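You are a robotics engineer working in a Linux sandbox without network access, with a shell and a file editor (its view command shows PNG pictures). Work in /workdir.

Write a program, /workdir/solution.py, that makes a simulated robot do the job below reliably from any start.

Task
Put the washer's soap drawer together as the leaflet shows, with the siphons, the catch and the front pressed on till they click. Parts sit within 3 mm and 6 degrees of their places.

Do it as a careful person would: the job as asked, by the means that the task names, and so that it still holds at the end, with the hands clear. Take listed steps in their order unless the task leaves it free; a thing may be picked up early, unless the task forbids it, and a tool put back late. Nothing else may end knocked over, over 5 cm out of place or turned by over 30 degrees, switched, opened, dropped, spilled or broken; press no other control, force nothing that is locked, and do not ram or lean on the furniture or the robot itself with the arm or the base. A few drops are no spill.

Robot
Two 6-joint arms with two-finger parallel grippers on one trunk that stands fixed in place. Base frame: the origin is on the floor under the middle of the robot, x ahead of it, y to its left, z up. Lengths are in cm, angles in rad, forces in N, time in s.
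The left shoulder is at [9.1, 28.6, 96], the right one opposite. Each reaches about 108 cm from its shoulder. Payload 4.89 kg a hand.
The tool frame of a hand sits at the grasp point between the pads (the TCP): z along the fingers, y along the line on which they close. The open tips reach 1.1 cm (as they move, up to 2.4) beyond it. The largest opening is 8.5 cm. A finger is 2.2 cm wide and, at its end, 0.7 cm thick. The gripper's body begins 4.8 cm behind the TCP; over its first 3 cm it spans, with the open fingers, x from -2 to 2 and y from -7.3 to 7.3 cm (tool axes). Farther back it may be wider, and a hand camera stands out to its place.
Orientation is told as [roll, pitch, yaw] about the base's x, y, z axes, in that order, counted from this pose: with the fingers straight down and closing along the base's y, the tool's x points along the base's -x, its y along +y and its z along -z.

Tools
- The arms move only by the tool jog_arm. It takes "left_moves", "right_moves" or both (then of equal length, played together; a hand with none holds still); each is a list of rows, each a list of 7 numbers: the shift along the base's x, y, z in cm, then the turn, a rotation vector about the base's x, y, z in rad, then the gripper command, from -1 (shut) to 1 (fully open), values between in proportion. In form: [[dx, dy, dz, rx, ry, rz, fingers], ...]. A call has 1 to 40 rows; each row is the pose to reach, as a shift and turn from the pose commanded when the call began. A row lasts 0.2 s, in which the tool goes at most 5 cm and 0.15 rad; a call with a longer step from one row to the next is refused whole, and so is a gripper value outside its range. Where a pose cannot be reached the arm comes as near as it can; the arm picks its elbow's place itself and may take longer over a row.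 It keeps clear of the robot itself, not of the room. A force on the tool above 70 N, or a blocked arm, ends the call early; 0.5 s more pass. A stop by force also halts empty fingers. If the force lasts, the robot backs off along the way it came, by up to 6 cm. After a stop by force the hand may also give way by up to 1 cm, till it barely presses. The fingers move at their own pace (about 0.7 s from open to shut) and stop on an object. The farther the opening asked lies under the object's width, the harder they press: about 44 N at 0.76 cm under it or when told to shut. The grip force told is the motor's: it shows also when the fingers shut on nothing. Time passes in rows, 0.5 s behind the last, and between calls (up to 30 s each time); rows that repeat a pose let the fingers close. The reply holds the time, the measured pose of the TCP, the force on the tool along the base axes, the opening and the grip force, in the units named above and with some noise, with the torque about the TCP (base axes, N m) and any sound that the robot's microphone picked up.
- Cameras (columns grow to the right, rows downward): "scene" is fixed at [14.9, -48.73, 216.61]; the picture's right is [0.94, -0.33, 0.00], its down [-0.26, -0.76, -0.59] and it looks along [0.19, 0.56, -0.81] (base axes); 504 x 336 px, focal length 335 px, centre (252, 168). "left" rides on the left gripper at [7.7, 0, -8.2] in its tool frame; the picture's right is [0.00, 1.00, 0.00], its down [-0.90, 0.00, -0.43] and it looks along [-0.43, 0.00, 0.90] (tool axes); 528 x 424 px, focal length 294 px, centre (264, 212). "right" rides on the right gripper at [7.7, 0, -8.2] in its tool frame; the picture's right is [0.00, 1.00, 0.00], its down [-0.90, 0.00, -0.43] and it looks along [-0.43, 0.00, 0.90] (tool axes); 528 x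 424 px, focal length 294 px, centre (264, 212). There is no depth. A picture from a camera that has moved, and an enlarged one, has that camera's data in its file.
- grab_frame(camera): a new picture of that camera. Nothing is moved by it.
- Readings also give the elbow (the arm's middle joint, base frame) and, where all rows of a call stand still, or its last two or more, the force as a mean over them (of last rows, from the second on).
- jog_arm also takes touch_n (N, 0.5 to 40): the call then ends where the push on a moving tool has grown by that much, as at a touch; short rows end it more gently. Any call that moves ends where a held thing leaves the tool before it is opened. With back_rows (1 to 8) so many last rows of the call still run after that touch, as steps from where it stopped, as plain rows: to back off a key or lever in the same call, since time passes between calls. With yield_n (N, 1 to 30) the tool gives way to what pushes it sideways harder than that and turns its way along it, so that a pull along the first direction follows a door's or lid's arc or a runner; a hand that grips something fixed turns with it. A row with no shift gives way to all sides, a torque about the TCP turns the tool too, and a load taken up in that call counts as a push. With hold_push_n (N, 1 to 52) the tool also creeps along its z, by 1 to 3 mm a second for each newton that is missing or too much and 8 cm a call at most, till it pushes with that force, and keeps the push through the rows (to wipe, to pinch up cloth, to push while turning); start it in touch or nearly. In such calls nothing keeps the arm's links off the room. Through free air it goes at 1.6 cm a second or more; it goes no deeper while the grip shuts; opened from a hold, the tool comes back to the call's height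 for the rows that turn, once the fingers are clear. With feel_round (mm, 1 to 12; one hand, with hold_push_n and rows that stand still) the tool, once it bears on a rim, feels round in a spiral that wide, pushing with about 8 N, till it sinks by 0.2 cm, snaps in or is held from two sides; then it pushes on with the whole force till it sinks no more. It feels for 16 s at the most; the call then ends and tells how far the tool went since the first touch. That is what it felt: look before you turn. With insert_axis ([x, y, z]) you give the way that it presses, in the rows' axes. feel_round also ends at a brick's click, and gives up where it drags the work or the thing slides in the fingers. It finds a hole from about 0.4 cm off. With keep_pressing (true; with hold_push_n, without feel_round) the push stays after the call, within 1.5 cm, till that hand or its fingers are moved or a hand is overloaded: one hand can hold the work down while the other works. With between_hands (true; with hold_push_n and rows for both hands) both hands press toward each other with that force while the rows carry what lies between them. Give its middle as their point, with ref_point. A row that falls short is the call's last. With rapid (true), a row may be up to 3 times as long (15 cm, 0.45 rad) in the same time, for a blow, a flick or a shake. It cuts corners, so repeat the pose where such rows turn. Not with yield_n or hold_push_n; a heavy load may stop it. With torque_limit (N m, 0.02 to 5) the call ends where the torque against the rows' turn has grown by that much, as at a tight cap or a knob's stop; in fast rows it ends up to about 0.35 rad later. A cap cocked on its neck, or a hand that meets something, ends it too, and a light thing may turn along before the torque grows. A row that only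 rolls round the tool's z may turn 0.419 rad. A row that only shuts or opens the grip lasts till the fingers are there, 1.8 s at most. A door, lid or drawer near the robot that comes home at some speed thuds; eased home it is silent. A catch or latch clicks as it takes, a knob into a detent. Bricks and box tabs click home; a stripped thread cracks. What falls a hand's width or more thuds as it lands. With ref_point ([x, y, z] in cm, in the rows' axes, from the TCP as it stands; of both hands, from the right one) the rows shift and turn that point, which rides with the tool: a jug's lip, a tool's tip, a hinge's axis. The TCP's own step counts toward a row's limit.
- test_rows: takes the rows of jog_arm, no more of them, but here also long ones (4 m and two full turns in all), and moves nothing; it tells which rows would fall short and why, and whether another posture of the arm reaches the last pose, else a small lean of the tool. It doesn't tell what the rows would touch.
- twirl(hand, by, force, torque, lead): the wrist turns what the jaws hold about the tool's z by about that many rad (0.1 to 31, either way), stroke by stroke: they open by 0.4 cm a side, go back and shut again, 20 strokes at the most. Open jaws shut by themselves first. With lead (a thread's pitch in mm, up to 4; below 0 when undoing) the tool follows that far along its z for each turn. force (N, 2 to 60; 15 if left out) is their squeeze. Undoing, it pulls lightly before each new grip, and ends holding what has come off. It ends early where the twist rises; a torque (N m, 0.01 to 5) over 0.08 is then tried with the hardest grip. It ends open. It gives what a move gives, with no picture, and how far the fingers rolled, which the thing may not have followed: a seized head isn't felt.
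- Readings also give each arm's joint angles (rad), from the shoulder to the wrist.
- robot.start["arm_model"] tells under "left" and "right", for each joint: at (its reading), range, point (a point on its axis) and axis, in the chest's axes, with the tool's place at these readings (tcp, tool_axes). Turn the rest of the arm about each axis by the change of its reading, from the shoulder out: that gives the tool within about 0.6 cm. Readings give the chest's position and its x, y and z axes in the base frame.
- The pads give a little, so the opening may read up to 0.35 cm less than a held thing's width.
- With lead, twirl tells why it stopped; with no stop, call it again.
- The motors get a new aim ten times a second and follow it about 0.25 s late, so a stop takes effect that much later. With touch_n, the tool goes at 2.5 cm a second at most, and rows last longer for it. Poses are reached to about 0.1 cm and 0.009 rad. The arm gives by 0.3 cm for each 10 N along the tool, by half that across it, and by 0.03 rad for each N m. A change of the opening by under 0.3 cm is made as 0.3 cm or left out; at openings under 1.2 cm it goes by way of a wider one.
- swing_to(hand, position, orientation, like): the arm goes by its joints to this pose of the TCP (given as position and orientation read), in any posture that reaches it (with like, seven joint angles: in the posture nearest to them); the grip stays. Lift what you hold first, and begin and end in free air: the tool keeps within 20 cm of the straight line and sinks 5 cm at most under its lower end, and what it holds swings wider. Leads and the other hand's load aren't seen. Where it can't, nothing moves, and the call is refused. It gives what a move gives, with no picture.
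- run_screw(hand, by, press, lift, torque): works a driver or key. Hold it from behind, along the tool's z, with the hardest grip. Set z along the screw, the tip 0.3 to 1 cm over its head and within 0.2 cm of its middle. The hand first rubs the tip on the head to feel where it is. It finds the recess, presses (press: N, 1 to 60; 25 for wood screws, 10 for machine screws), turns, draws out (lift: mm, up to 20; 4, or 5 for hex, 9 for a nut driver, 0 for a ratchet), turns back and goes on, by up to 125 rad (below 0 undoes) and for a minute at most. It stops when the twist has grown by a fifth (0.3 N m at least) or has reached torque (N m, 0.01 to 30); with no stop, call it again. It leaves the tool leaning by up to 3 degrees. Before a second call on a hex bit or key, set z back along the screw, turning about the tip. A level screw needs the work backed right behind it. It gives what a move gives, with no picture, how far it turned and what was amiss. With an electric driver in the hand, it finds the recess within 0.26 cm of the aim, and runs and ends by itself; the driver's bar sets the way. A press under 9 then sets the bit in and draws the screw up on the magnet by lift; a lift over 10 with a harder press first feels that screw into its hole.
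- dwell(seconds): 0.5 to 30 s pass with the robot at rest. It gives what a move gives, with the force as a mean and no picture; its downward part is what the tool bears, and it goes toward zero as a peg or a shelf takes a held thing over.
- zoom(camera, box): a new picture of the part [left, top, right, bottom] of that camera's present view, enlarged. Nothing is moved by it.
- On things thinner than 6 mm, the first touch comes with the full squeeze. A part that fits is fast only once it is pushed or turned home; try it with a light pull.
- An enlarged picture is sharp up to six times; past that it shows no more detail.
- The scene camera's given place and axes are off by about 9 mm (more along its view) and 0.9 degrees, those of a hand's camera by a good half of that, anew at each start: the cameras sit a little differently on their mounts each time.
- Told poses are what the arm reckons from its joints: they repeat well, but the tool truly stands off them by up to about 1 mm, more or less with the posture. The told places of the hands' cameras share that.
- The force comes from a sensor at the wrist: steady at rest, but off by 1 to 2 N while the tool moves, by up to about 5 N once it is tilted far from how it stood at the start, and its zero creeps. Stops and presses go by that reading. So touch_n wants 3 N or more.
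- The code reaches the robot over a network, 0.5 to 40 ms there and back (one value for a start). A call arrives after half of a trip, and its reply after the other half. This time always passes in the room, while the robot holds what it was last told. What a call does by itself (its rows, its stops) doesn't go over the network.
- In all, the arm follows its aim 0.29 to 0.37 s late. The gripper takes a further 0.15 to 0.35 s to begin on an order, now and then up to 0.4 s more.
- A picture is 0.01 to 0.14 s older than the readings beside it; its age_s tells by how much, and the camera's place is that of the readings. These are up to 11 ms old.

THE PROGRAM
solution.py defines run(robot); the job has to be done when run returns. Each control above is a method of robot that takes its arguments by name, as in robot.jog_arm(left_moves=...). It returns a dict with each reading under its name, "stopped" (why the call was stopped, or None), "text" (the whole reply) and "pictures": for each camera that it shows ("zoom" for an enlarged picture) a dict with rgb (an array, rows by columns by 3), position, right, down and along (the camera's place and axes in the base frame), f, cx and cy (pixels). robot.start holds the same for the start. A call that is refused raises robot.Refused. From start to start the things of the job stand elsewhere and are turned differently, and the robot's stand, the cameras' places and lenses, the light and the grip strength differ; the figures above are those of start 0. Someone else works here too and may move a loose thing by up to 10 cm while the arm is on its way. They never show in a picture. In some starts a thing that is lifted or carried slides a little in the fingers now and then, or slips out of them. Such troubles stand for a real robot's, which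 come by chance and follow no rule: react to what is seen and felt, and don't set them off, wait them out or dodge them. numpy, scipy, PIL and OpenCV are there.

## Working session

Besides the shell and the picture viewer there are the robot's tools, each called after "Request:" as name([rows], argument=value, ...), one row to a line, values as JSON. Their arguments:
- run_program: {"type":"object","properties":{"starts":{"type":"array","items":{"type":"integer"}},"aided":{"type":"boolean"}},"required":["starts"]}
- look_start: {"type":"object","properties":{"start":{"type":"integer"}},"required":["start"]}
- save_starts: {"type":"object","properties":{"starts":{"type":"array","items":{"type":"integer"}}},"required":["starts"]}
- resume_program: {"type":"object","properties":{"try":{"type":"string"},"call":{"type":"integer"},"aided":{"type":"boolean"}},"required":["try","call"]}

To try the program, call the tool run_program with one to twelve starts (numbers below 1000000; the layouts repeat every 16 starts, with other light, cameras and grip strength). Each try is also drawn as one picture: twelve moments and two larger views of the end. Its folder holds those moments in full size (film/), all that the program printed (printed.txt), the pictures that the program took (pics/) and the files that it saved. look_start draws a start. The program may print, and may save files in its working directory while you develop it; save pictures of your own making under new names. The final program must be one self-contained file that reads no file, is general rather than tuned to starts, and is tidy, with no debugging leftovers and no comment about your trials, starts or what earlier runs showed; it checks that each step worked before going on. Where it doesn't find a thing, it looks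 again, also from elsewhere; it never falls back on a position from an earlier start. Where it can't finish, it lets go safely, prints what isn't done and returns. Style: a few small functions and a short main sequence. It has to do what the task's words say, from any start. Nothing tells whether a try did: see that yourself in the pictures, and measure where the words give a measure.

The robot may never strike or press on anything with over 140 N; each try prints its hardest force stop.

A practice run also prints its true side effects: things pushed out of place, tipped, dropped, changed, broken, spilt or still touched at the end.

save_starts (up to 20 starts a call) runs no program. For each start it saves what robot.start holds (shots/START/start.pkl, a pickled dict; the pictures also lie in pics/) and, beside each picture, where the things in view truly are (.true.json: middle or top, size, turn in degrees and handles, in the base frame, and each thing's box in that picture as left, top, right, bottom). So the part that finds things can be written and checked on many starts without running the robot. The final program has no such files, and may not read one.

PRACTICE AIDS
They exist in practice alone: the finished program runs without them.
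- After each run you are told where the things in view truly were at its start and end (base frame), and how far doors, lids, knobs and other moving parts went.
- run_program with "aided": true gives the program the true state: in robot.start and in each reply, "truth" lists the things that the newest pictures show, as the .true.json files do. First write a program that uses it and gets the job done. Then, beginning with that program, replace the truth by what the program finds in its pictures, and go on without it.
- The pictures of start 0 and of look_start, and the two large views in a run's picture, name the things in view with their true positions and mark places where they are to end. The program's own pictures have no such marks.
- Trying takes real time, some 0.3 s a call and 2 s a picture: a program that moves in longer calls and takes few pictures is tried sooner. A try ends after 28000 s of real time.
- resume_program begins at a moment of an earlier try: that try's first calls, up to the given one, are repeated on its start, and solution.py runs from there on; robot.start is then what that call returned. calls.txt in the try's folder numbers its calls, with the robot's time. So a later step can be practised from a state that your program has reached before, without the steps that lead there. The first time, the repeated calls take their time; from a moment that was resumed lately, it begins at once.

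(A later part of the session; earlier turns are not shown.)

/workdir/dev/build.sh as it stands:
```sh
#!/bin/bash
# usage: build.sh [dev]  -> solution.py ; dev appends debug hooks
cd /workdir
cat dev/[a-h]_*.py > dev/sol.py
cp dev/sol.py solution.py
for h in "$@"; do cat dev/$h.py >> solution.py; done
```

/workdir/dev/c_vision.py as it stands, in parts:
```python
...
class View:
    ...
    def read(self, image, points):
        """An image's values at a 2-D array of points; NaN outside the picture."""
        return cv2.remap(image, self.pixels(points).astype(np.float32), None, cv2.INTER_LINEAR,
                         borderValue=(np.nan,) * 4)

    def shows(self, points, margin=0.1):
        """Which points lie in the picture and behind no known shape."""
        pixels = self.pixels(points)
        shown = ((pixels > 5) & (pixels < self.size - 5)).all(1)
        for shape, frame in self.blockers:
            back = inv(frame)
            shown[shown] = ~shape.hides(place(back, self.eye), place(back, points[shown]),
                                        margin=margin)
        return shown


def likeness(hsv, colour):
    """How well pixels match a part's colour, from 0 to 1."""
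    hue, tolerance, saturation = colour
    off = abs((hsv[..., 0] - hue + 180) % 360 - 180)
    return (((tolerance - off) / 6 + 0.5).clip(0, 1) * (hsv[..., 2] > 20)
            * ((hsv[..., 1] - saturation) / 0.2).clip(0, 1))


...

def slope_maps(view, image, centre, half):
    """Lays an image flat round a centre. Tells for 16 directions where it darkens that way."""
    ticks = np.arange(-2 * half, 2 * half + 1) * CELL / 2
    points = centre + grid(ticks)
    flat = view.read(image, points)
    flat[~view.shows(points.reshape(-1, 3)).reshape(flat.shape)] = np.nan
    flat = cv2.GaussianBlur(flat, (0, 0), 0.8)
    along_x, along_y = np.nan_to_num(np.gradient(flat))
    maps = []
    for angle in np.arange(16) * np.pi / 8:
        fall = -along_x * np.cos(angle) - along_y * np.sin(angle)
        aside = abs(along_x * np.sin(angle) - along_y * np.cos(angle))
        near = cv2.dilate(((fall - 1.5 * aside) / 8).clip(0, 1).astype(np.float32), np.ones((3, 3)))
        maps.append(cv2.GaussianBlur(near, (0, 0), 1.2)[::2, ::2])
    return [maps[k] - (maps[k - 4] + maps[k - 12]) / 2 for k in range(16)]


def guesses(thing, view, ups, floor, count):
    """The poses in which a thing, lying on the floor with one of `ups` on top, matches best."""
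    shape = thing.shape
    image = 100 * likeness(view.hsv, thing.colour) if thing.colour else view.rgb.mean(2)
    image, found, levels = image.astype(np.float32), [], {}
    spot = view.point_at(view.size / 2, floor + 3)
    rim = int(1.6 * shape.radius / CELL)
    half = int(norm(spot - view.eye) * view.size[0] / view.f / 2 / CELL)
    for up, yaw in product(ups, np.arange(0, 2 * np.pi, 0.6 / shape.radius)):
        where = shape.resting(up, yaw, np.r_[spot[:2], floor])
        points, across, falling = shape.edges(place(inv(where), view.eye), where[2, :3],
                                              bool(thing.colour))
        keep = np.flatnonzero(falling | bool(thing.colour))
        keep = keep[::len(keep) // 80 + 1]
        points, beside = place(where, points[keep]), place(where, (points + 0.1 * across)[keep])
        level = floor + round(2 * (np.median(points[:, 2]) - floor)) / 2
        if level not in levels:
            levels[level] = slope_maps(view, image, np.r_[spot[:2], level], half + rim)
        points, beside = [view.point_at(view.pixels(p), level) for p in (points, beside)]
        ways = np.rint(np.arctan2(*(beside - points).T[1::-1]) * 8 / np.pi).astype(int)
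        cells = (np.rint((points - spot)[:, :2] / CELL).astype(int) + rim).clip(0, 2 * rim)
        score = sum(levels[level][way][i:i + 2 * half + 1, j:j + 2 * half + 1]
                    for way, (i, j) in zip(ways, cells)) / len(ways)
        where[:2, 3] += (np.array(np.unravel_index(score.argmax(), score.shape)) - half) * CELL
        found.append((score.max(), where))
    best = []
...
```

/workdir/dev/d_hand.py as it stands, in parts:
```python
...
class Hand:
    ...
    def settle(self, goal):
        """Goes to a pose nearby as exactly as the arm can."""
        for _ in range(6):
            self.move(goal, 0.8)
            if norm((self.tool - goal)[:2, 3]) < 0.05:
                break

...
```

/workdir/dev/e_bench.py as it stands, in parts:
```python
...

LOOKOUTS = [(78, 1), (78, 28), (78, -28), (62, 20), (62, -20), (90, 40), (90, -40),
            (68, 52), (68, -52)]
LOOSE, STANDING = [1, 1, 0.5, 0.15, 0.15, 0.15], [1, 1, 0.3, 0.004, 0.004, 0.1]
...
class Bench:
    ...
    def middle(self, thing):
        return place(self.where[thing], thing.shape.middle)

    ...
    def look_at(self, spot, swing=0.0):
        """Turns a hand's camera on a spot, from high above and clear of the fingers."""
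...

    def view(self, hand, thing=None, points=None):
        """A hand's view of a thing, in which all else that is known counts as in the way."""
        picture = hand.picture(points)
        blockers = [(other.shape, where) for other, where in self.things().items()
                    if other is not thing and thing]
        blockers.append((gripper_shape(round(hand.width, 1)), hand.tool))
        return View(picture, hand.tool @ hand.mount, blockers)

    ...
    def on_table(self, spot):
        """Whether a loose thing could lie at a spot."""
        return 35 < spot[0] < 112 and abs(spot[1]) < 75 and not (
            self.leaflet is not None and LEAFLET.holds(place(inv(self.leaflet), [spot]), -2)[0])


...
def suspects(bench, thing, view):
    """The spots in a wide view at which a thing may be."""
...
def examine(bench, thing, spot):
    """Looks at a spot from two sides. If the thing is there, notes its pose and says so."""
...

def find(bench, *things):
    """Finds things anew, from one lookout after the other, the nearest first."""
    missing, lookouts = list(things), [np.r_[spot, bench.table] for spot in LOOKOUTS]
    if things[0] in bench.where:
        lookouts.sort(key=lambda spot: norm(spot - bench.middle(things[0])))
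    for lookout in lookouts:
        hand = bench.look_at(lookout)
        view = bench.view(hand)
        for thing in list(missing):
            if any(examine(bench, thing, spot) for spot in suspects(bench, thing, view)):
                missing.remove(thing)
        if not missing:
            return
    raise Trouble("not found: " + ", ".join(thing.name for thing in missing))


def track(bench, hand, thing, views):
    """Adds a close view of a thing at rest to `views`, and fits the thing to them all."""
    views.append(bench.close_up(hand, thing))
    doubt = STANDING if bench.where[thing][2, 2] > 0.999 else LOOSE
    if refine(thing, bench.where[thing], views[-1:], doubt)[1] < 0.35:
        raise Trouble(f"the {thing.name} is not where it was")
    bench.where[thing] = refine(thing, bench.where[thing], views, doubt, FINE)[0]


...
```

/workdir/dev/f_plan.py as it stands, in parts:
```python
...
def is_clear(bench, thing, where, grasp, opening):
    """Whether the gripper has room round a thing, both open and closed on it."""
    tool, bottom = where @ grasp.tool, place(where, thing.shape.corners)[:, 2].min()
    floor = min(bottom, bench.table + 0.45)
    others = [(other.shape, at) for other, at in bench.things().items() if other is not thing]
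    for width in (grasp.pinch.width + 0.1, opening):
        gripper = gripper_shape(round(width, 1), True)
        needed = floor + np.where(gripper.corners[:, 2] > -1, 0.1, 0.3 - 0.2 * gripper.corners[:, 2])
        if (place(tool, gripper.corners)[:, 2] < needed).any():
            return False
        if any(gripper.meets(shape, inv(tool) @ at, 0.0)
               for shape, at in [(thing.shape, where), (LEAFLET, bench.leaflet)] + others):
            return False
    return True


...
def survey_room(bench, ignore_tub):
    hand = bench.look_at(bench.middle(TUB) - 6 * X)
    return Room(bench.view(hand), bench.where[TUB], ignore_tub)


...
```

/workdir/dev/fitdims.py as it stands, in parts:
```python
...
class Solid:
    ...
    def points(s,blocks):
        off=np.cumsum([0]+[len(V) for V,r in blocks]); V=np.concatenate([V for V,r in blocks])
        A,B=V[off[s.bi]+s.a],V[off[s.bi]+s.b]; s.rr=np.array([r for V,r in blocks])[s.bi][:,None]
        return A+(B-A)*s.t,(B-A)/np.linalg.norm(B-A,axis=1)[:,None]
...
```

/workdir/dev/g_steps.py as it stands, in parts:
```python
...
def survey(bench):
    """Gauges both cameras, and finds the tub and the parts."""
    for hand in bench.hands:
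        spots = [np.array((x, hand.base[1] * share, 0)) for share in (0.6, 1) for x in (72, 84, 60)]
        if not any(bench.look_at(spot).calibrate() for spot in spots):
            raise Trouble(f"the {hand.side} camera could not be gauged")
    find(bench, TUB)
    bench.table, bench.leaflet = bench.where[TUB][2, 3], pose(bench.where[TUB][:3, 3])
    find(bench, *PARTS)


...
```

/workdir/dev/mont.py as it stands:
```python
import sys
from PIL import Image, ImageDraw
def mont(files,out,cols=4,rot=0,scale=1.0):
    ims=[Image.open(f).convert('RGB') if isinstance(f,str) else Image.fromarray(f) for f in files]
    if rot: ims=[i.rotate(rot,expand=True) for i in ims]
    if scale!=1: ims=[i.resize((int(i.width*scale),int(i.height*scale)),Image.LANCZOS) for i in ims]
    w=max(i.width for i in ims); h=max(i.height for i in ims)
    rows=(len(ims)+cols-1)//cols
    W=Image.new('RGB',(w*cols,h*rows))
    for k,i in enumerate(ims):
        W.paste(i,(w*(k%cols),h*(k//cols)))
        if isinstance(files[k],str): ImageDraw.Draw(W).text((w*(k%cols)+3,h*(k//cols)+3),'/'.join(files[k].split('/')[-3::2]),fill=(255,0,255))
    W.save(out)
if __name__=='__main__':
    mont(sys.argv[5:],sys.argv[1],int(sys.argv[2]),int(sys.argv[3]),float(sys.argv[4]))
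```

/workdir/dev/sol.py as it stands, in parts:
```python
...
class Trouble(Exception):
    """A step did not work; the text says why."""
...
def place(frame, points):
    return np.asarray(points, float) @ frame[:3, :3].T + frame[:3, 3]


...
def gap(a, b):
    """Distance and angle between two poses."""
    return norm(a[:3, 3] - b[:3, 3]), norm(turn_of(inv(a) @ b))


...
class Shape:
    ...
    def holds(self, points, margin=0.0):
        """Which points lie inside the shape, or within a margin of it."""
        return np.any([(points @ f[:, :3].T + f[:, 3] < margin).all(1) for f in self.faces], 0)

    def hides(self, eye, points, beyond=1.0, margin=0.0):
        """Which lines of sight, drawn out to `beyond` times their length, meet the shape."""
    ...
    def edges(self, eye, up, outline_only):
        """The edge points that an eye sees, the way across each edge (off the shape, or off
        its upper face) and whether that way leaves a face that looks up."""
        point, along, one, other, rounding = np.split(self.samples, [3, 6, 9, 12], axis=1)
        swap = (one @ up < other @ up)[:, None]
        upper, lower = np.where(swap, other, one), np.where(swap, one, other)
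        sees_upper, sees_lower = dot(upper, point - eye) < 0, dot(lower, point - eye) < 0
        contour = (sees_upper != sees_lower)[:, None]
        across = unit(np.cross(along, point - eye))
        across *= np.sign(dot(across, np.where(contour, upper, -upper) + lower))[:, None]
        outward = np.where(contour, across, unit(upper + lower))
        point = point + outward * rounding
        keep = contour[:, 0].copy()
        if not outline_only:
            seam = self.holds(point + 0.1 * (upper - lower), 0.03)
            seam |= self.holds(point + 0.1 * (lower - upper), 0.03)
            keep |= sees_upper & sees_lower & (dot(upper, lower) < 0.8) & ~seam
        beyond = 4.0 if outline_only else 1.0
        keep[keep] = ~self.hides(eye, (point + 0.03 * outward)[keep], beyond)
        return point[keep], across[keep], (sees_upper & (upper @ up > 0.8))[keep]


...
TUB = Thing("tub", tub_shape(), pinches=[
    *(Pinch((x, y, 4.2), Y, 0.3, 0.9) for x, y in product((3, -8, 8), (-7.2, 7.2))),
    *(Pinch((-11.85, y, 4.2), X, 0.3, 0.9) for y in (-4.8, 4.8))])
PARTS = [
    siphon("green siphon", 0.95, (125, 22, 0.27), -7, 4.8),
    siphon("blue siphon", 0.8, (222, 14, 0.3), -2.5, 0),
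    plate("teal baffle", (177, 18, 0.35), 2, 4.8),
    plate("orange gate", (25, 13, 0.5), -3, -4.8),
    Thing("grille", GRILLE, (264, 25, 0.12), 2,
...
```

```bash
cd /workdir; cut -c1-230 runs/014_start3/log.txt | tail -50
```

```text
[  1     3]     jog r 13 [ 52.02 -46.26 104.01] [0.002, 0.0, 0.0] F [0.7, -0.4, 0.1] w 8.5   
[  2     5]     jog l 4 [ 58.51  25.1  106.3 ] [0.0, -0.199, 0.002] F [0.4, 0.5, -0.1] w 8.5   
[  4     8]     jog l 9 [ 52.12  46.22 104.  ] [-0.002, -0.002, -0.004] F [0.1, -0.1, -0.6] w 8.5   
[  5    10]     jog r 9 [ 58.45 -25.08 106.29] [-0.002, -0.203, 0.0] F [0.4, -0.5, 0.7] w 8.5   
[  6    10] find tub
[  7    13]     jog r 9 [ 52.04 -46.25 104.  ] [0.002, -0.005, 0.0] F [0.3, -0.2, 0.4] w 8.5   
[  8    17]     jog l 17 [ 64.96   0.32 105.59] [0.005, -0.194, 0.005] F [-0.4, 0.7, 0.1] w 8.5   
[  9    17] suspects tub 2.1s [76.  0. 76.]
[ 10    21]     jog l 6 [ 64.18   5.33 105.7 ] [-0.005, -0.202, -0.45] F [-0.4, -0.3, -0.4] w 8.5   
[ 12    24]     jog l 11 [ 64.75  -6.08 105.67] [-0.003, -0.199, 0.445] F [0.0, 0.7, 0.0] w 8.5   
[ 13    24] examine tub True 3.8s [0.87 0.85 0.85 0.75 0.74 0.12] last 0.87 [76.22  0.13 76.41] yaw -70.8 up [-0. -0.  1.] ERR [-0.18  0.03 -0.09] truth yaw -71.0 tilt 0
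[ 13    24] find green siphon blue siphon teal baffle orange gate grille catch front
[ 14    29]     jog l 6 [ 65.03   0.34 105.54] [0.0, -0.202, 0.005] F [0.3, -0.7, 0.3] w 8.5   
[ 15    29] suspects green siphon 0.0s [68. 28. 76.]
[ 16    33]     jog l 13 [ 55.73  33.52 105.48] [0.0, -0.196, -0.454] F [0.7, 0.1, -0.6] w 8.5   
[ 18    36]     jog l 11 [ 56.31  22.18 105.61] [0.003, -0.197, 0.45] F [-0.2, 0.9, -0.2] w 8.5   
[ 19    36] examine green siphon True 0.5s [0.83 0.82 0.82 0.82 0.82 0.82] last 0.82 [67.59 27.76 76.88] yaw -143.1 up [-0. -0.  1.] ERR [-0.11  0.06 -0.22] truth yaw -65.0 tilt 0
[ 19    36] suspects blue siphon 0.0s
[ 19    36] suspects teal baffle 0.0s [79. 35. 76.]
[ 20    39]     jog l 10 [ 67.27  39.79 105.46] [-0.008, -0.201, -0.443] F [-0.3, 0.1, 0.0] w 8.5   
[ 22    42]     jog l 10 [ 67.9   28.36 105.59] [0.002, -0.199, 0.45] F [0.0, 0.6, -0.4] w 8.5   
[ 23    42] examine teal baffle True 0.5s [0.74 0.74 0.74 0.74 0.74 0.73] last 0.74 [78.07 32.53 77.02] yaw -65.5 up [-0. -0.  1.] ERR [-0.03  0.03 -0.28] truth yaw -65.0 tilt 0
[ 23    42] suspects orange gate 0.0s
[ 23    42] suspects grille 0.0s [ 69. -23.  76.] [ 99. -12.  76.] [101.  -0.  76.]
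[ 24    45]     jog l 10 [ 51.96  46.22 103.9 ] [-0.003, 0.004, -0.005] F [0.1, 0.2, -0.5] w 8.5   
[ 25    48]     jog r 12 [ 55.82 -16.65 107.39] [0.0, -0.192, -0.452] F [0.4, -0.7, 1.0] w 8.5   
[ 27    51]     jog r 11 [ 55.96 -29.68 107.39] [0.0, -0.206, 0.45] F [0.3, 0.7, 0.3] w 8.5   
[ 28    51] examine grille True 0.9s [0.88 0.88 0.86 0.86 0.84 0.78] last 0.88 [ 70.24 -23.96  75.53] yaw 91.4 up [-0.  0.  1.] ERR [ 0.04 -0.06 -0.17] truth yaw -89.0 tilt 0
[ 28    51] suspects catch 0.0s [ 70. -32.  76.] [106.   5.  76.] [100.  -6.  76.]
[ 29    54]     jog r 10 [ 56.49 -25.26 107.4 ] [-0.003, -0.199, -0.445] F [0.4, -0.7, 0.7] w 8.5   
[ 31    57]     jog r 10 [ 56.49 -38.26 107.37] [0.004, -0.202, 0.441] F [0.4, -0.1, 0.4] w 8.5   
[ 32    57] examine catch True 2.4s [0.64 0.63 0.63 0.63 0.63 0.63] last 0.64 [ 70.39 -34.23  75.17] yaw -88.7 up [-0. -0.  1.] ERR [-0.01 -0.03 -0.03] truth yaw -89.0 tilt 0
[ 32    57] suspects front 3.1s [69.  0. 78.] [77.  3. 77.] [78. -1. 78.]
[ 33    64]     jog r 6 [ 52.1  -46.23 103.96] [-0.007, 0.0, 0.0] F [0.2, 0.2, 0.3] w 8.5   
[ 34    68]     jog l 15 [ 57.05   5.57 105.49] [0.002, -0.201, -0.45] F [-0.1, 0.2, -0.8] w 8.5   
[ 36    71]     jog l 11 [ 57.6   -5.77 105.61] [0.003, -0.203, 0.455] F [-0.1, 0.3, -0.9] w 8.5   
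```

```bash
cd /workdir; python3 - <<'E'
c=open('dev/c_vision.py').read()
c=c.replace('''    def shows(self, points, margin=0.1):
        """Which points lie in the picture and behind no known shape."""''','''    def shows(self, points, beyond=1.0):
        """Which points lie in the picture with no known shape before them (or `beyond` them)."""''')
c=c.replace('''            shown[shown] = ~shape.hides(place(back, self.eye), place(back, points[shown]),
                                        margin=margin)''','''            shown[shown] = ~shape.hides(place(back, self.eye), place(back, points[shown]),
                                        beyond, 0.1)''')
c=c.replace("def slope_maps(view, image, centre, half):","def slope_maps(view, thing, centre, half):")
c=c.replace('''"""Lays an image flat round a centre. Tells for 16 directions where it darkens that way."""''','''"""Lays a view flat round a centre. Tells for 16 directions where the thing may end that way."""
    image = 100 * likeness(view.hsv, thing.colour) if thing.colour else view.rgb.mean(2)''')
c=c.replace('''    flat = view.read(image, points)
    flat[~view.shows(points.reshape(-1, 3)).reshape(flat.shape)] = np.nan
''','''    flat = view.read(image.astype(np.float32), points)
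    flat[~view.shows(points.reshape(-1, 3), 1 if thing.colour else 4).reshape(flat.shape)] = np.nan
''')
c=c.replace('''    shape = thing.shape
    image = 100 * likeness(view.hsv, thing.colour) if thing.colour else view.rgb.mean(2)
    image, found, levels = image.astype(np.float32), [], {}
''','''    shape, found, levels = thing.shape, [], {}
''')
c=c.replace("slope_maps(view, image, np.r_","slope_maps(view, thing, np.r_")
c=c.replace('''        keep = np.flatnonzero(falling | bool(thing.colour))
''','''        keep = np.flatnonzero(falling | bool(thing.colour) | (not falling.any()))
''')
c=c.replace("(sees_upper & (upper @ up > 0.8))","(sees_upper & (upper @ up > 0.8))")
open('dev/c_vision.py','w').write(c)
e=open('dev/e_bench.py').read()
i=e.index('def find('); j=e.index('def track(')
e=e[:i]+'''def find(bench, thing, near):
    """Looks for a thing near a spot, and then from one lookout after the other."""
    for lookout in [near] + LOOKOUTS:
        view = bench.view(bench.look_at(lookout), thing)
        if any(examine(bench, thing, spot) for spot in suspects(bench, thing, view)):
            return
    raise Trouble(f"the {thing.name} is nowhere to be seen")


'''+e[j:]
e=e.replace('''[(78, 1), (78, 28), (78, -28), (62, 20), (62, -20), (90, 40), (90, -40),
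            (68, 52), (68, -52)]''','''[(78, -30), (78, 30), (78, 1), (60, 20), (60, -20), (92, 40), (92, -40),
            (68, 55), (68, -55)]''')
e=e.replace('''LEAFLET.holds(place(inv(self.leaflet), [spot]), -2)[0])''','''LEAFLET.holds([spot] - self.leaflet[:3, 3])[0])''')
e=e.replace("def view(self, hand, thing=None, points=None):","def view(self, hand, thing, points=None):").replace('''
                    if other is not thing and thing]''','''
                    if other is not thing]''')
open('dev/e_bench.py','w').write(e)
f=open('dev/f_plan.py').read()
f=f.replace("bench.view(hand), bench","bench.view(hand, TUB), bench")
open('dev/f_plan.py','w').write(f)
g=open('dev/g_steps.py').read()
g=g.replace('''    find(bench, TUB)
    bench.table,''','''    find(bench, TUB, (80, -1))
    bench.table,''').replace('''    find(bench, *PARTS)
''','''    for last, part in zip([TUB] + PARTS, PARTS):
        find(bench, part, bench.middle(last))
''').replace('''                find(bench, TUB)
                find(bench, part)
''','''                for thing in (TUB, part):
                    find(bench, thing, bench.middle(thing))
''')
open('dev/g_steps.py','w').write(g)
d=open('dev/d_hand.py').read()
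d=d.replace('''            if norm((self.tool - goal)[:2, 3]) < 0.05:''','''            if norm((self.tool - goal)[:2, 3]) < 0.05 and gap(self.tool, goal)[1] < 0.008:''')
open('dev/d_hand.py','w').write(d)
E
dev/build.sh hook
```

```text
(no output)
```

Request:
run_program(starts=[3], aided=true)

```text
start 3: the program ran to its end; ended at 988 s after 468 calls; force stops 0; side effects: none; picture: runs/015_start3/film.png
truly, at the start (base frame, cm): dispenser drawer tub middle [76.4, 0.1, 76.5], turned -71.0 degrees; orange gate middle [74.0, 41.6, 77.3], turned -65.0 degrees; teal baffle middle [78.1, 32.5, 77.3], turned -65.0 degrees; softener grille middle [70.2, -23.9, 75.7], turned -89.0 degrees; blue siphon middle [63.5, 36.8, 77.1], turned -65.0 degrees; green siphon middle [67.7, 27.7, 77.1], turned -65.0 degrees; release catch middle [70.4, -34.2, 75.2], turned -89.0 degrees; drawer front middle [80.3, -28.7, 77.8], turned -179.0 degrees; siphon tray middle [70.6, 34.6, 74.9], turned -65.0 degrees; drawer front tray middle [75.3, -28.8, 74.7], turned -89.0 degrees
truly, at the end (base frame, cm): dispenser drawer tub middle [75.5, 0.0, 76.5], turned -90.0 degrees; orange gate middle [74.0, 41.6, 77.3], turned -65.0 degrees; teal baffle middle [78.1, 32.5, 77.3], turned -65.0 degrees; softener grille middle [70.2, -23.9, 75.7], turned -89.0 degrees; blue siphon middle [63.5, 36.8, 77.1], turned -65.0 degrees; green siphon middle [80.3, 7.4, 77.1], turned -76.0 degrees; release catch middle [70.4, -34.2, 75.2], turned -89.0 degrees; drawer front middle [80.3, -28.7, 77.8], turned -179.0 degrees; siphon tray middle [70.6, 34.6, 74.9], turned -65.0 degrees; drawer front tray middle [75.3, -28.8, 74.7], turned -89.0 degrees
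green siphon: the left arm does not reach
green siphon: the tub is not where it was
green siphon: the green siphon has shifted in the fingers
green siphon: the green siphon has shifted in the fingers
green siphon: the green siphon has shifted in the fingers
green siphon: the green siphon is not where it was
green siphon: the green siphon has shifted in the fingers
green siphon: the green siphon has shifted in the fingers
green siphon: the fingers met something on the way to the green siphon
green siphon: the green siphon is not where it was
Stopped: the green siphon could not be fitted. Not fitted: green siphon, blue siphon, teal baffle, orange gate, grille, catch, front
```

```bash
cd /workdir; grep -v "  jog" runs/015_start3/log.txt | cut -c1-200 | tail -120
```

```text
[200   529] set_down
[206   540] find tub
[210   547] suspects tub 3.2s [76. -0. 76.]
[215   562] examine tub True 4.4s [0.73 0.73 0.73 0.73 0.61 0.61] last 0.73 [76.22 -0.13 76.58] yaw -87.1 up [-0. -0.  1.] ERR [ 0.02 -0.03  0.08] truth yaw -87.0 tilt 0
[215   562] find green siphon
[218   574] suspects green siphon 0.0s [82.  8. 76.]
[222   579] examine green siphon True 2.8s [0.61 0.61 0.61 0.61 0.6  0.6 ] last 0.56 [80.59  7.57 76.8 ] yaw -135.8 up [0. 0. 1.] ERR [-0.01  0.07 -0.3 ] truth yaw -71.0 tilt 0
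[222   579] advance green siphon
[223   579] plan green siphon left 0.1s (0, 0, 4) [0. 1. 0.] cost 0.00 open 4.5 [ -0.  -0. -12.] [  0.   0. -20.] goal [80.64  7.5  74.46] up [ 0. -0.  1.]
[223   579] take green siphon
[226   585]   track green siphon 0.51 0.48 single-joint [-0.01  0.01 -0.02] [80.52  7.52 77.01] yaw 172.8 up [-0.  0.  1.] ERR [-0.08  0.02 -0.09] truth yaw -71.0 tilt 0
[229   588]   track green siphon 0.38 0.39 single-joint [0.02 0.   0.03] [80.54  7.5  77.03] yaw 176.3 up [-0. -0.  1.] ERR [-0.06 -0.   -0.07] truth yaw -71.0 tilt 0
[231   591]   track green siphon 0.41 0.37 single-joint [-0.27  0.03 -0.25] [80.5  7.5 77.1] yaw 176.6 up [-0.  0.  1.] ERR [-0.1  0.  -0. ] truth yaw -71.0 tilt 0
[234   595] insert green siphon
[238   601] TROUBLE in track_load the green siphon has shifted in the fingers
[238   601] empty_hands
[238   601] set_down
[244   613] find tub
[248   623] suspects tub 3.1s [76.  0. 77.]
[254   639] examine tub True 4.4s [0.72 0.69 0.69 0.62 0.61 0.61] last 0.72 [75.59  0.16 76.38] yaw -90.4 up [ 0. -0.  1.] ERR [-0.11  0.06 -0.12] truth yaw -90.0 tilt 0
[254   639] find green siphon
[256   645] suspects green siphon 0.0s [82.  8. 76.]
[260   650] examine green siphon True 3.0s [0.64 0.64 0.63 0.63 0.63 0.63] last 0.62 [80.48  7.52 76.9 ] yaw -14.5 up [-0.  0.  1.] ERR [-0.12  0.02 -0.2 ] truth yaw -76.0 tilt 0
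[260   650] advance green siphon
[261   650] plan green siphon left 0.1s (0, 0, 4) [0. 1. 0.] cost 0.00 open 4.5 [  0.   0. -14.] [ -0.   0. -23.] goal [80.43  7.53 74.24] up [-0. -0.  1.]
[261   650] take green siphon
[264   656]   track green siphon 0.61 0.65 single-joint [-0.04  0.    0.06] [80.49  7.49 76.98] yaw -14.2 up [0. 0. 1.] ERR [-0.11 -0.01 -0.12] truth yaw -76.0 tilt 0
[267   660]   track green siphon 0.52 0.32 single-joint [ 0.02 -0.06  0.03] [80.48  7.49 76.99] yaw -13.9 up [-0.  0.  1.] ERR [-0.12 -0.01 -0.11] truth yaw -76.0 tilt 0
[269   663]   track green siphon 0.40 0.38 single-joint [ 0.24 -0.04 -0.23] [80.47  7.49 77.06] yaw -15.1 up [-0.    0.01  1.  ] ERR [-0.13 -0.01 -0.04] truth yaw -76.0 tilt 0
[275   670] insert green siphon
[279   676] TROUBLE in track_load the green siphon has shifted in the fingers
[279   676] empty_hands
[279   676] set_down
[285   687] find tub
[289   694] suspects tub 3.1s [75.  0. 77.]
[293   701] examine tub True 4.5s [0.7  0.68 0.68 0.68 0.62 0.62] last 0.70 [75.53  0.19 76.34] yaw -90.6 up [ 0. -0.  1.] ERR [-0.07  0.09 -0.16] truth yaw -91.0 tilt 0
[293   701] find green siphon
[295   708] suspects green siphon 0.0s [82.  8. 76.]
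[299   712] examine green siphon True 3.1s [0.64 0.64 0.64 0.64 0.63 0.63] last 0.61 [80.47  7.47 76.88] yaw 163.4 up [ 0. -0.  1.] ERR [-0.03 -0.03 -0.22] truth yaw -76.0 tilt 0
[299   712] advance green siphon
[300   712] plan green siphon left 0.1s (0, 0, 4) [0. 1. 0.] cost 0.45 open 4.5 [  0.   0. -17.] [ -0.   0. -23.] goal [80.41  7.54 74.21] up [-0. -0.  1.]
[300   712] take green siphon
[303   719]   track green siphon 0.68 0.64 single-joint [ 0.04 -0.   -0.09] [80.43  7.45 77.05] yaw -16.5 up [-0.  0.  1.] ERR [-0.07 -0.05 -0.05] truth yaw -76.0 tilt 0
[306   722]   track green siphon 0.49 0.54 single-joint [-0.01  0.01  0.02] [80.43  7.45 77.05] yaw -18.0 up [-0.  0.  1.] ERR [-0.07 -0.05 -0.05] truth yaw -76.0 tilt 0
[308   725]   track green siphon 0.36 0.52 single-joint [ 0.07 -0.01 -0.07] [80.44  7.45 77.04] yaw -17.7 up [0. 0. 1.] ERR [-0.06 -0.05 -0.06] truth yaw -76.0 tilt 0
[314   732] insert green siphon
[318   738] TROUBLE in track_load the green siphon has shifted in the fingers
[318   738] empty_hands
[318   738] set_down
[324   749] find tub
[328   756] suspects tub 3.0s [75.  0. 77.]
[332   764] examine tub True 4.3s [0.78 0.7  0.7  0.7  0.69 0.69] last 0.78 [75.45  0.09 76.43] yaw -90.3 up [ 0. -0.  1.] ERR [-0.15  0.09 -0.07] truth yaw -90.0 tilt 0
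[332   764] find green siphon
[334   770] suspects green siphon 0.0s [82.  7. 76.]
[338   774] examine green siphon True 2.9s [0.54 0.54 0.54 0.54 0.53 0.53] last 0.50 [80.39  7.42 76.92] yaw -143.4 up [-0. -0.  1.] ERR [-0.01  0.02 -0.18] truth yaw -76.0 tilt 0
[338   774] advance green siphon
[339   774] plan green siphon left 0.0s (0, 0, 4) [0. 1. 0.] cost 0.00 open 4.5 [  0.  11. -20.] [ -0.  11. -23.] goal [80.29  7.46 74.31] up [-0. -0.  1.]
[339   774] take green siphon
[342   781]   track green siphon 1.00 1.00 single-joint [-0.  0.  0.] [80.3   7.41 77.07] yaw -20.3 up [-0.  0.  1.] ERR [-0.1   0.01 -0.03] truth yaw -76.0 tilt 0
[345   784]   track green siphon 0.65 0.72 single-joint [ 0.11 -0.01 -0.25] [80.3   7.41 77.14] yaw -18.3 up [-0.  0.  1.] ERR [-0.1   0.01  0.04] truth yaw -76.0 tilt 0
[347   787] TROUBLE in track the green siphon is not where it was
[347   787] empty_hands
[348   789] find tub
[352   796] suspects tub 3.2s [75.  0. 77.]
[356   803] examine tub True 4.3s [0.76 0.75 0.74 0.74 0.65 0.65] last 0.76 [75.5   0.09 76.38] yaw -90.3 up [ 0. -0.  1.] ERR [-0.1   0.09 -0.12] truth yaw -90.0 tilt 0
[356   803] find green siphon
[358   809] suspects green siphon 0.0s [82.  7. 76.]
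[362   814] examine green siphon True 2.9s [0.63 0.63 0.62 0.62 0.61 0.61] last 0.56 [80.42  7.44 76.82] yaw -133.5 up [-0. -0.  1.] ERR [ 0.02  0.04 -0.28] truth yaw -76.0 tilt 0
[362   814] advance green siphon
[363   814] plan green siphon left 0.1s (0, 0, 4) [0. 1. 0.] cost 0.00 open 4.5 [  0.   0. -21.] [ -0.   0. -23.] goal [80.33  7.46 74.23] up [-0. -0.  1.]
[363   814] take green siphon
[366   821]   track green siphon 0.53 0.53 single-joint [ 0.09  0.   -0.19] [80.31  7.39 77.02] yaw -22.7 up [-0.  0.  1.] ERR [-0.09 -0.01 -0.08] truth yaw -76.0 tilt 0
[369   824]   track green siphon 0.54 0.58 single-joint [ 0.08 -0.   -0.11] [80.3   7.39 77.09] yaw -23.6 up [0. 0. 1.] ERR [-0.1  -0.01 -0.01] truth yaw -76.0 tilt 0
[371   827]   track green siphon 0.37 0.50 single-joint [ 0.04  0.   -0.05] [80.31  7.39 77.04] yaw -24.4 up [0. 0. 1.] ERR [-0.09 -0.01 -0.06] truth yaw -76.0 tilt 0
[373   830] insert green siphon
[377   835] TROUBLE in track_load the green siphon has shifted in the fingers
[377   835] empty_hands
[377   835] set_down
[383   847] find tub
[387   853] suspects tub 3.3s [75.  0. 76.]
[391   861] examine tub True 4.1s [0.77 0.72 0.72 0.72 0.67 0.66] last 0.77 [75.46  0.1  76.39] yaw -90.0 up [ 0. -0.  1.] ERR [-0.14  0.1  -0.11] truth yaw -90.0 tilt 0
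[391   861] find green siphon
[393   867] suspects green siphon 0.0s [82.  7. 76.]
[397   872] examine green siphon True 0.5s [0.66 0.65 0.65 0.64 0.63 0.62] last 0.66 [80.37  7.46 76.81] yaw 154.5 up [-0. -0.  1.] ERR [-0.03  0.06 -0.29] truth yaw -76.0 tilt 0
[397   872] advance green siphon
[398   872] plan green siphon left 0.1s (0, 0, 4) [0. 1. 0.] cost 0.00 open 4.5 [  0. -11. -14.] [ -0. -11. -22.] goal [80.25  7.5  74.25] up [-0. -0.  1.]
[398   872] take green siphon
[401   876]   track green siphon 0.48 0.49 single-joint [ 0.02  0.   -0.03] [80.22  7.45 77.09] yaw -13.7 up [0. 0. 1.] ERR [-0.18  0.05 -0.01] truth yaw -76.0 tilt 0
[404   879]   track green siphon 0.59 0.52 single-joint [ 0.29 -0.06 -0.26] [80.14  7.46 77.2 ] yaw -10.0 up [0. 0. 1.] ERR [-0.26  0.06  0.1 ] truth yaw -76.0 tilt 0
[406   882]   track green siphon 0.52 0.43 single-joint [ 0.34 -0.02 -0.22] [80.21  7.44 77.1 ] yaw -13.3 up [0. 0. 1.] ERR [-0.19  0.04  0.  ] truth yaw -76.0 tilt 0
[409   886] insert green siphon
[413   892] TROUBLE in track_load the green siphon has shifted in the fingers
[413   892] empty_hands
[413   892] set_down
[419   904] find tub
[423   910] suspects tub 3.2s [75.  0. 77.]
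[427   918] examine tub True 4.1s [0.73 0.71 0.71 0.71 0.64 0.64] last 0.73 [75.46  0.02 76.4 ] yaw -90.2 up [ 0. -0.  1.] ERR [-0.14  0.02 -0.1 ] truth yaw -90.0 tilt 0
[427   918] find green siphon
[429   924] suspects green siphon 0.0s [82.  7. 76.]
[433   929] examine green siphon True 2.9s [0.61 0.61 0.6  0.6  0.6  0.6 ] last 0.60 [80.37  7.39 76.89] yaw -7.0 up [ 0. -0.  1.] ERR [-0.03  0.09 -0.21] truth yaw -76.0 tilt 0
[433   929] advance green siphon
[434   929] plan green siphon left 0.1s (0, 0, 4) [0. 1. 0.] cost 0.00 open 4.5 [ -0. -11. -18.] [ -0. -11. -23.] goal [80.29  7.4  74.26] up [-0. -0.  1.]
[434   929] take green siphon
[437   935]   track green siphon 0.48 0.49 single-joint [-0.02 -0.    0.03] [80.32  7.36 77.04] yaw -19.7 up [0. 0. 1.] ERR [-0.08  0.06 -0.06] truth yaw -76.0 tilt 0
[440   938]   track green siphon 0.55 0.48 single-joint [ 0.2  -0.04 -0.19] [80.27  7.36 77.13] yaw -23.2 up [0.   0.01 1.  ] ERR [-0.13  0.06  0.03] truth yaw -76.0 tilt 0
[441   941] TROUBLE in take the fingers met something on the way to the green siphon
[441   941] empty_hands
[442   943] find tub
[446   948] suspects tub 3.1s [75.  0. 77.]
[450   956] examine tub True 4.3s [0.76 0.73 0.73 0.73 0.6  0.6 ] last 0.76 [75.31  0.04 76.42] yaw -90.0 up [-0. -0.  1.] ERR [-0.19  0.04 -0.08] truth yaw -90.0 tilt 0
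[450   956] find green siphon
[452   962] suspects green siphon 0.0s [82.  7. 76.]
[456   967] examine green siphon True 2.8s [0.61 0.61 0.61 0.61 0.61 0.61] last 0.59 [80.21  7.41 76.85] yaw 146.1 up [-0. -0.  1.] ERR [-0.09  0.01 -0.25] truth yaw -76.0 tilt 0
[456   967] advance green siphon
[457   967] plan green siphon left 0.1s (0, 0, 4) [0. 1. 0.] cost 0.00 open 4.5 [  0.  -0. -11.] [ -0.   0. -22.] goal [80.1   7.44 74.29] up [0. 0. 1.]
[457   967] take green siphon
[460   973]   track green siphon 0.60 0.61 single-joint [-0.01  0.   -0.02] [80.15  7.39 77.05] yaw 167.6 up [ 0. -0.  1.] ERR [-0.15 -0.01 -0.05] truth yaw -76.0 tilt 0
[463   977]   track green siphon 0.52 0.55 single-joint [0.06 0.01 0.11] [80.19  7.37 76.95] yaw 167.8 up [ 0. -0.  1.] ERR [-0.11 -0.03 -0.15] truth yaw -76.0 tilt 0
[465   980] TROUBLE in track the green siphon is not where it was
[465   980] empty_hands
```

```bash
cd /workdir; L=runs/015_start3/log.txt; grep "examine" $L | head -8 | cut -c1-190; n=$(grep -n "advance" $L | head -1 | cut -d: -f1); sed -n "$n,+42p" $L | cut -c1-200; ls runs/015_start3/ov | sed -n 17,40p | tr '\n' ' '
```

```text
[ 13    26] examine tub True 3.9s [0.79 0.77 0.76 0.66 0.65 0.12] last 0.79 [76.24  0.18 76.34] yaw -70.7 up [-0. -0.  1.] ERR [-0.16  0.08 -0.16] truth yaw -71.0 tilt 0
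[ 19    38] examine green siphon True 0.5s [0.85 0.85 0.84 0.84 0.84 0.84] last 0.84 [67.62 27.76 76.8 ] yaw 79.0 up [0. 0. 1.] ERR [-0.08  0.06 -0.3 ] truth yaw -65.0 tilt 0
[ 25    45] examine blue siphon True 0.5s [0.99 0.99 0.99 0.99 0.99 0.99] last 0.99 [63.46 36.87 76.82] yaw -116.3 up [-0. -0.  1.] ERR [-0.04  0.07 -0.28] truth yaw -65.0 tilt 0
[ 31    52] examine teal baffle True 3.2s [0.59 0.58 0.58 0.58 0.57 0.57] last 0.59 [78.06 32.54 77.06] yaw -65.6 up [-0. -0.  1.] ERR [-0.04  0.04 -0.24] truth yaw -65.0 tilt 0
[ 37    62] examine orange gate True 3.2s [0.63 0.63 0.63 0.62 0.62 0.62] last 0.58 [73.9  41.63 78.2 ] yaw 114.4 up [0. 0. 1.] ERR [-0.1   0.03  0.9 ] truth yaw -65.0 tilt 0
[ 46    76] examine grille True 1.2s [0.76 0.68 0.68 0.68 0.68 0.66] last 0.76 [ 70.26 -23.93  75.49] yaw 91.6 up [-0.  0.  1.] ERR [ 0.06 -0.03 -0.21] truth yaw -89.0 tilt 0
[ 53    88] examine catch False 0.8s [0.27 0.19 0.19 0.17 0.15 0.  ] last 0.19 [102.66  22.92  76.22] yaw 145.6 up [0.99 0.17 0.01] ERR [32.26 57.12  1.02] truth yaw -89.0 tilt 0
[ 58    98] examine catch True 0.9s [0.67 0.66 0.65 0.45 0.45 0.44] last 0.66 [ 70.34 -34.27  75.18] yaw -88.7 up [0. 0. 1.] ERR [-0.06 -0.07 -0.02] truth yaw -89.0 tilt 0
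[109   367] advance green siphon
[110   398]     jog l 12 [ 57.17  -0.57 105.41] [0.002, -0.194, 0.0] F [-0.5, 0.1, -0.5] w 8.5   
[112   398] plan tub left 0.5s (3, -7.2, 4.2) [0. 1. 0.] cost 0.00 open 2.9 [ -0.   0. -71.] [ -0.   0. -88.] goal [76.1   0.56 73.83] up [-0. -0.  1.]
[112   398] take tub
[113   402]     jog l 14 [70.35 -4.62 91.85] [-0.002, -0.002, -1.23] F [-0.4, -0.4, -0.9] w 8.5   
[114   404]     jog l 2 [70.3  -4.71 91.58] [-0.002, -0.002, -1.23] F [0.2, 0.6, -0.1] w 8.5   
[115   404]   track tub 0.89 0.88 single-joint [-0.  0.  0.] [76.22  0.18 76.49] yaw -70.8 up [-0. -0.  1.] ERR [-0.18  0.08 -0.01] truth yaw -71.0 tilt 0
[116   406]     jog l 2 [70.32 -4.71 91.64] [-0.003, 0.002, -1.235] F [0.4, 0.0, 0.0] w 2.83   
[117   407]     jog l 5 [70.27 -4.66 84.64] [0.002, 0.008, -1.235] F [-0.1, 0.0, -0.7] w 2.83   
[118   407]   track tub 0.91 0.90 single-joint [ 0.02 -0.04  0.01] [76.23  0.17 76.48] yaw -70.7 up [-0.  0.  1.] ERR [-0.17  0.07 -0.02] truth yaw -71.0 tilt 0
[119   410]     jog l 11 [70.37 -4.72 79.7 ] [0.0, -0.004, -1.236] F [-0.2, 0.3, 0.0] w 2.83 {'touch_n': 5}  
[120   410]   track tub 0.83 0.86 single-joint [ 0.05 -0.05  0.02] [76.23  0.16 76.47] yaw -70.7 up [-0.  0.  1.] ERR [-0.17  0.06 -0.03] truth yaw -71.0 tilt 0
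[121   412]     jog l 2 [70.37 -4.69 79.69] [0.0, 0.009, -1.235] F [0.1, -0.1, -0.7] w 2.83   
[122   413]     jog l 2 [70.37 -4.7  79.7 ] [0.007, 0.002, -1.227] F [0.0, 0.6, -0.2] w 2.83   
[123   414]     jog l 2 [70.27 -4.65 79.6 ] [0.008, 0.002, -1.236] F [0.3, -0.4, 0.0] w 2.83   
[124   415]     jog l 2 [70.27 -4.65 79.59] [0.0, 0.009, -1.236] F [-0.5, 0.2, 0.3] w 0.28   
[125   417]     jog l 4 [68.99 -2.71 79.59] [0.0, 0.002, -1.531] F [-0.3, 0.3, -0.4] w 0.28   
[126   418]     jog l 2 [68.99 -2.72 79.59] [0.0, 0.002, -1.539] F [0.7, 0.3, -0.1] w 1.08   
[127   420]     jog l 5 [68.96 -2.7  83.52] [0.0, 0.0, -1.539] F [0.4, -0.2, -0.2] w 1.08   
[128   422]     jog l 7 [69.06 -2.76 91.86] [0.0, 0.002, -1.539] F [-0.3, 0.0, -0.9] w 1.08   
[129   425]     jog l 13 [ 64.06   5.33 105.48] [0.0, -0.197, -0.443] F [-0.2, -0.3, -0.6] w 1.08   
[130   427]     jog l 2 [ 64.06   5.33 105.48] [0.0, -0.195, -0.445] F [-0.3, -0.3, -0.4] w 8.5   
[132   430]     jog l 10 [ 64.66  -6.06 105.51] [0.0, -0.197, 0.447] F [-0.2, 0.3, -0.1] w 8.5   
[133   430] examine tub True 4.6s [0.75 0.69 0.69 0.68 0.61 0.61] last 0.75 [76.    0.07 76.36] yaw -87.8 up [-0. -0.  1.] ERR [-0.1   0.07 -0.14] truth yaw -88.0 tilt 0
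[134   430] plan green siphon left 0.1s (0, 0, 4) [0. 1. 0.] cost 0.00 open 4.5 [  0.   0. -11.] [  0.   0. -20.] goal [80.5   7.65 74.24] up [ 0. -0.  1.]
[134   430] take green siphon
[135   438]     jog l 14 [67.67 27.71 91.85] [-0.001, -0.003, -0.192] F [0.0, -0.5, 0.0] w 8.5   
[136   439]     jog l 2 [67.69 27.71 91.32] [0.002, 0.005, -0.191] F [0.6, -0.2, -0.2] w 8.5   
[137   439]   track green siphon 0.71 0.70 single-joint [-0.    0.   -0.02] [67.55 27.72 77.07] yaw 167.8 up [ 0. -0.  1.] ERR [-0.15  0.02 -0.03] truth yaw -65.0 tilt 0
[138   441]     jog l 2 [67.69 27.71 91.33] [0.002, 0.005, -0.191] F [0.5, -0.2, -0.1] w 4.51   
[139   443]     jog l 5 [67.54 27.66 84.64] [0.0, 0.005, -0.208] F [-0.2, -0.2, -0.5] w 4.51   
[140   443]   track green siphon 0.64 0.66 single-joint [-0.02 -0.   -0.04] [67.56 27.72 77.06] yaw 166.9 up [ 0. -0.  1.] ERR [-0.14  0.02 -0.04] truth yaw -65.0 tilt 0
[141   446]     jog l 12 [67.59 27.74 79.55] [-0.002, -0.002, -0.234] F [-0.6, -0.1, 0.1] w 4.51 {'touch_n': 5}  
[142   446]   track green siphon 0.57 0.62 single-joint [-0.02  0.02 -0.02] [67.57 27.72 77.04] yaw 166.2 up [ 0. -0.  1.] ERR [-0.13  0.02 -0.06] truth yaw -65.0 tilt 0
[143   447]     jog l 2 [67.57 27.74 79.7 ] [0.007, -0.003, -0.243] F [-0.1, 0.1, -0.5] w 4.51   
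[144   449]     jog l 2 [67.57 27.73 79.69] [0.007, -0.003, -0.243] F [-0.1, 0.1, -0.7] w 1.89   
[144   449] insert green siphon
[145   452]     jog l 11 [67.59 27.75 94.58] [0.0, 0.005, -0.242] F [-0.2, 0.2, -0.9] w 1.89   
[146   454]     jog l 10 [80.62  4.71 94.58] [0.007, -0.011, -0.351] F [0.0, 0.9, -0.6] w 1.89   
[147   456]     jog l 6 [80.67  4.6  87.59] [0.0, -0.002, -0.351] F [0.3, 0.2, -0.4] w 1.89   
[148   456]   load green siphon 0.92 shift(tool) [ 0.01 -0.01 -0.06] turn [ 0.17 -0.45 -0.01] [80.59  4.59 84.98] yaw 159.9 up [-0.01  0.    1.  ] ERR [-0.11 -0.01 -0.02] truth yaw -71.0 tilt 0
[149   456]   track tub 0.90 0.90 single-joint [ 0. -0. -0.] [76.03  0.02 76.46] yaw -87.8 up [-0.  0.  1.] ERR [-0.07  0.02 -0.04] truth yaw -88.0 tilt 0
[150   458]     jog l 4 [80.62  7.6  87.2 ] [0.0, 0.007, -0.36] F [0.5, 0.0, -0.6] w 1.89   
062_front_ex.jpg 064_front_ex.jpg 068_front_ex.jpg 070_front_ex.jpg 078_front_ex.jpg 080_front_ex.jpg 085_front_ex.jpg 087_front_ex.jpg 092_front_ex.jpg 094_front_ex.jpg 096_front_ex.jpg 098_front_ex.jpg 103_front_ex.jpg 105_front_ex.jpg 107_front_ex.jpg 109_front_ex.jpg 115_tub_tr.jpg 118_tub_tr.jpg 120_tub_tr.jpg 131_tub_ex.jpg 133_tub_ex.jpg 137_siphon_tr.jpg 140_siphon_tr.jpg 142_siphon_tr.jpg 
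```

```bash
cd /workdir; L=runs/015_start3/log.txt; grep -E "(examine|suspects) front" $L | cut -c1-190; n=$(grep -n "^\[150" $L | head -1 | cut -d: -f1); sed -n "$n,+22p" $L | cut -c1-200; cd runs/015_start3/ov; python3 /workdir/dev/mont.py /tmp/m.png 4 0 0.8 019_* 031_* 037_* 058_* 062_* 064_* 078_* 080_* 107_* 109_* 137_* 142_*
```

```text
[ 60   101] suspects front 8.8s [ 80. -29.  78.]
[ 64   115] examine front False 22.8s [0.53 0.53 0.53 0.53 0.53 0.53] last 0.49 [ 80.31 -28.76  77.71] yaw -178.7 up [-0. -0.  1.] ERR [ 0.01 -0.06 -0.09] truth yaw -179.0 tilt 0
[ 66   139] suspects front 9.0s [ 80. -29.  78.]
[ 70   153] examine front False 21.3s [0.49 0.49 0.49 0.49 0.49 0.49] last 0.48 [ 80.32 -28.73  77.63] yaw -178.6 up [-0. -0.  1.] ERR [ 0.02 -0.03 -0.17] truth yaw -179.0 tilt 0
[ 73   179] suspects front 8.7s
[ 75   190] suspects front 8.7s [ 80. -25.  78.]
[ 80   209] examine front False 22.2s [0.49 0.47 0.46 0.46 0.46 0.46] last 0.15 [ 76.41 -23.59  82.35] yaw 117.8 up [0.01 0.69 0.72] ERR [-3.89  5.11  4.55] truth yaw -179.0 tilt 0
[ 83   237] suspects front 8.3s [62. 39. 77.]
[ 87   250] examine front False 20.3s [0.44 0.44 0.38 0.38 0.37 0.37] last 0.12 [60.24 39.3  82.52] yaw 124.1 up [-0.09  0.67  0.73] ERR [-20.06  68.     4.72] truth yaw -179.0 tilt 0
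[ 90   275] suspects front 8.7s [ 80. -29.  78.] [ 69. -24.  80.]
[ 94   290] examine front False 21.6s [0.49 0.49 0.47 0.47 0.47 0.47] last 0.13 [ 76.42 -24.43  82.51] yaw 119.6 up [-0.01  0.7   0.72] ERR [-3.88  4.27  4.71] truth yaw -179.0 tilt 0
[ 98   317] examine front False 21.5s [0.5  0.5  0.5  0.5  0.5  0.44] last 0.37 [ 80.35 -28.75  77.66] yaw -178.5 up [-0. -0.  1.] ERR [ 0.05 -0.05 -0.14] truth yaw -179.0 tilt 0
[101   343] suspects front 8.6s [78. 39. 78.] [76. 37. 83.]
[105   357] examine front False 5.0s [0.28 0.22 0.2  0.17 0.14 0.14] last 0.06 [69.82 35.06 82.37] yaw -165.4 up [ 0.04 -1.   -0.  ] ERR [-10.48  63.76   4.57] truth yaw -179.0 tilt 0
[109   367] examine front True 27.4s [0.5  0.45 0.41 0.41 0.3  0.3 ] last 0.17 [91.7  27.21 81.41] yaw -14.6 up [ 0.71 -0.7  -0.09] ERR [11.4  55.91  3.61] truth yaw -179.0 tilt 0
[150   458]     jog l 4 [80.62  7.6  87.2 ] [0.0, 0.007, -0.36] F [0.5, 0.0, -0.6] w 1.89   
[151   459]     jog l 4 [80.51  7.57 84.6 ] [0.009, 0.009, -0.351] F [0.1, 0.0, -0.6] w 1.89   
[152   459]   load green siphon 0.87 shift(tool) [ 0.01  0.   -0.01] turn [ 0.09 -0.22 -0.  ] [80.42  7.59 81.99] yaw 159.9 up [-0. -0.  1.] ERR [-0.18 -0.01 -0.01] truth yaw -71.0 tilt 1
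[153   459]   track tub 0.88 0.88 single-joint [ 0.01 -0.   -0.01] [76.03  0.   76.45] yaw -87.8 up [-0. -0.  1.] ERR [-0.07  0.   -0.05] truth yaw -88.0 tilt 0
[154   461]     jog l 3 [80.72  7.56 83.36] [0.0, 0.009, -0.359] F [-0.1, 0.1, -0.3] w 1.89   
[155   462]     jog l 2 [80.61  7.59 83.25] [0.009, 0.009, -0.351] F [-0.3, 0.5, 0.0] w 1.89   
[156   466]     jog l 17 [80.61  7.52 79.8 ] [0.009, 0.009, -0.36] F [0.1, 0.0, 1.3] w 1.89 {'touch_n': 6} stopped in row 17 (left hand): the force on the tool changed 
[157   467]     jog l 2 [80.61  7.52 79.79] [0.009, 0.009, -0.36] F [0.4, -0.1, -0.1] w 2.69   
[158   469]     jog l 6 [80.59  7.54 83.77] [0.009, 0.009, -0.36] F [0.2, 0.0, -0.6] w 2.69   
[158   469] press_home green siphon
[159   470]     jog l 2 [80.57  7.51 83.86] [-0.002, 0.0, -0.359] F [0.2, 0.4, -0.6] w 2.69   
[160   472]     jog l 2 [80.56  7.51 83.87] [-0.002, 0.0, -0.359] F [0.3, 0.0, -0.5] w 0.0   
[161   473]     jog l 3 [80.58  7.51 83.02] [-0.002, 0.0, -0.359] F [0.2, 0.2, 0.6] w 0.0   
[162   474]     jog l 7 [80.58  7.51 82.25] [-0.002, 0.0, -0.359] F [-0.2, -0.1, 0.5] w 0.0 {'touch_n': 5} stopped in row 5 (left hand): the force on the tool changed  
[163   476]     jog l 6 [80.63  7.49 82.22] [0.0, 0.0, -0.359] F [-4.9, 1.8, 19.5] w 0.0 {'hold_push_n': 20}  
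[164   478]     jog l 6 [80.66  7.52 82.11] [0.0, -0.005, -0.36] F [-5.3, 2.1, 30.7] w 0.0 {'hold_push_n': 30}  HEARD snap
[165   480]     jog l 6 [80.49  7.59 87.24] [-0.002, 0.0, -0.36] F [-0.2, 0.0, -1.2] w 0.0   
[165   480] TROUBLE in press_home the left arm does not reach
[165   480] empty_hands
[166   482]     jog l 5 [80.5   7.57 91.18] [-0.002, 0.0, -0.36] F [-0.3, 0.1, -0.4] w 0.0   
[166   482] find tub
[167   483]     jog l 2 [80.52  7.57 91.88] [-0.002, 0.0, -0.36] F [-0.2, 0.3, -1.1] w 0.0   
[168   485]     jog l 9 [ 62.96  -0.6  105.47] [0.002, -0.192, -0.002] F [0.4, -0.1, -0.5] w 0.0   
```

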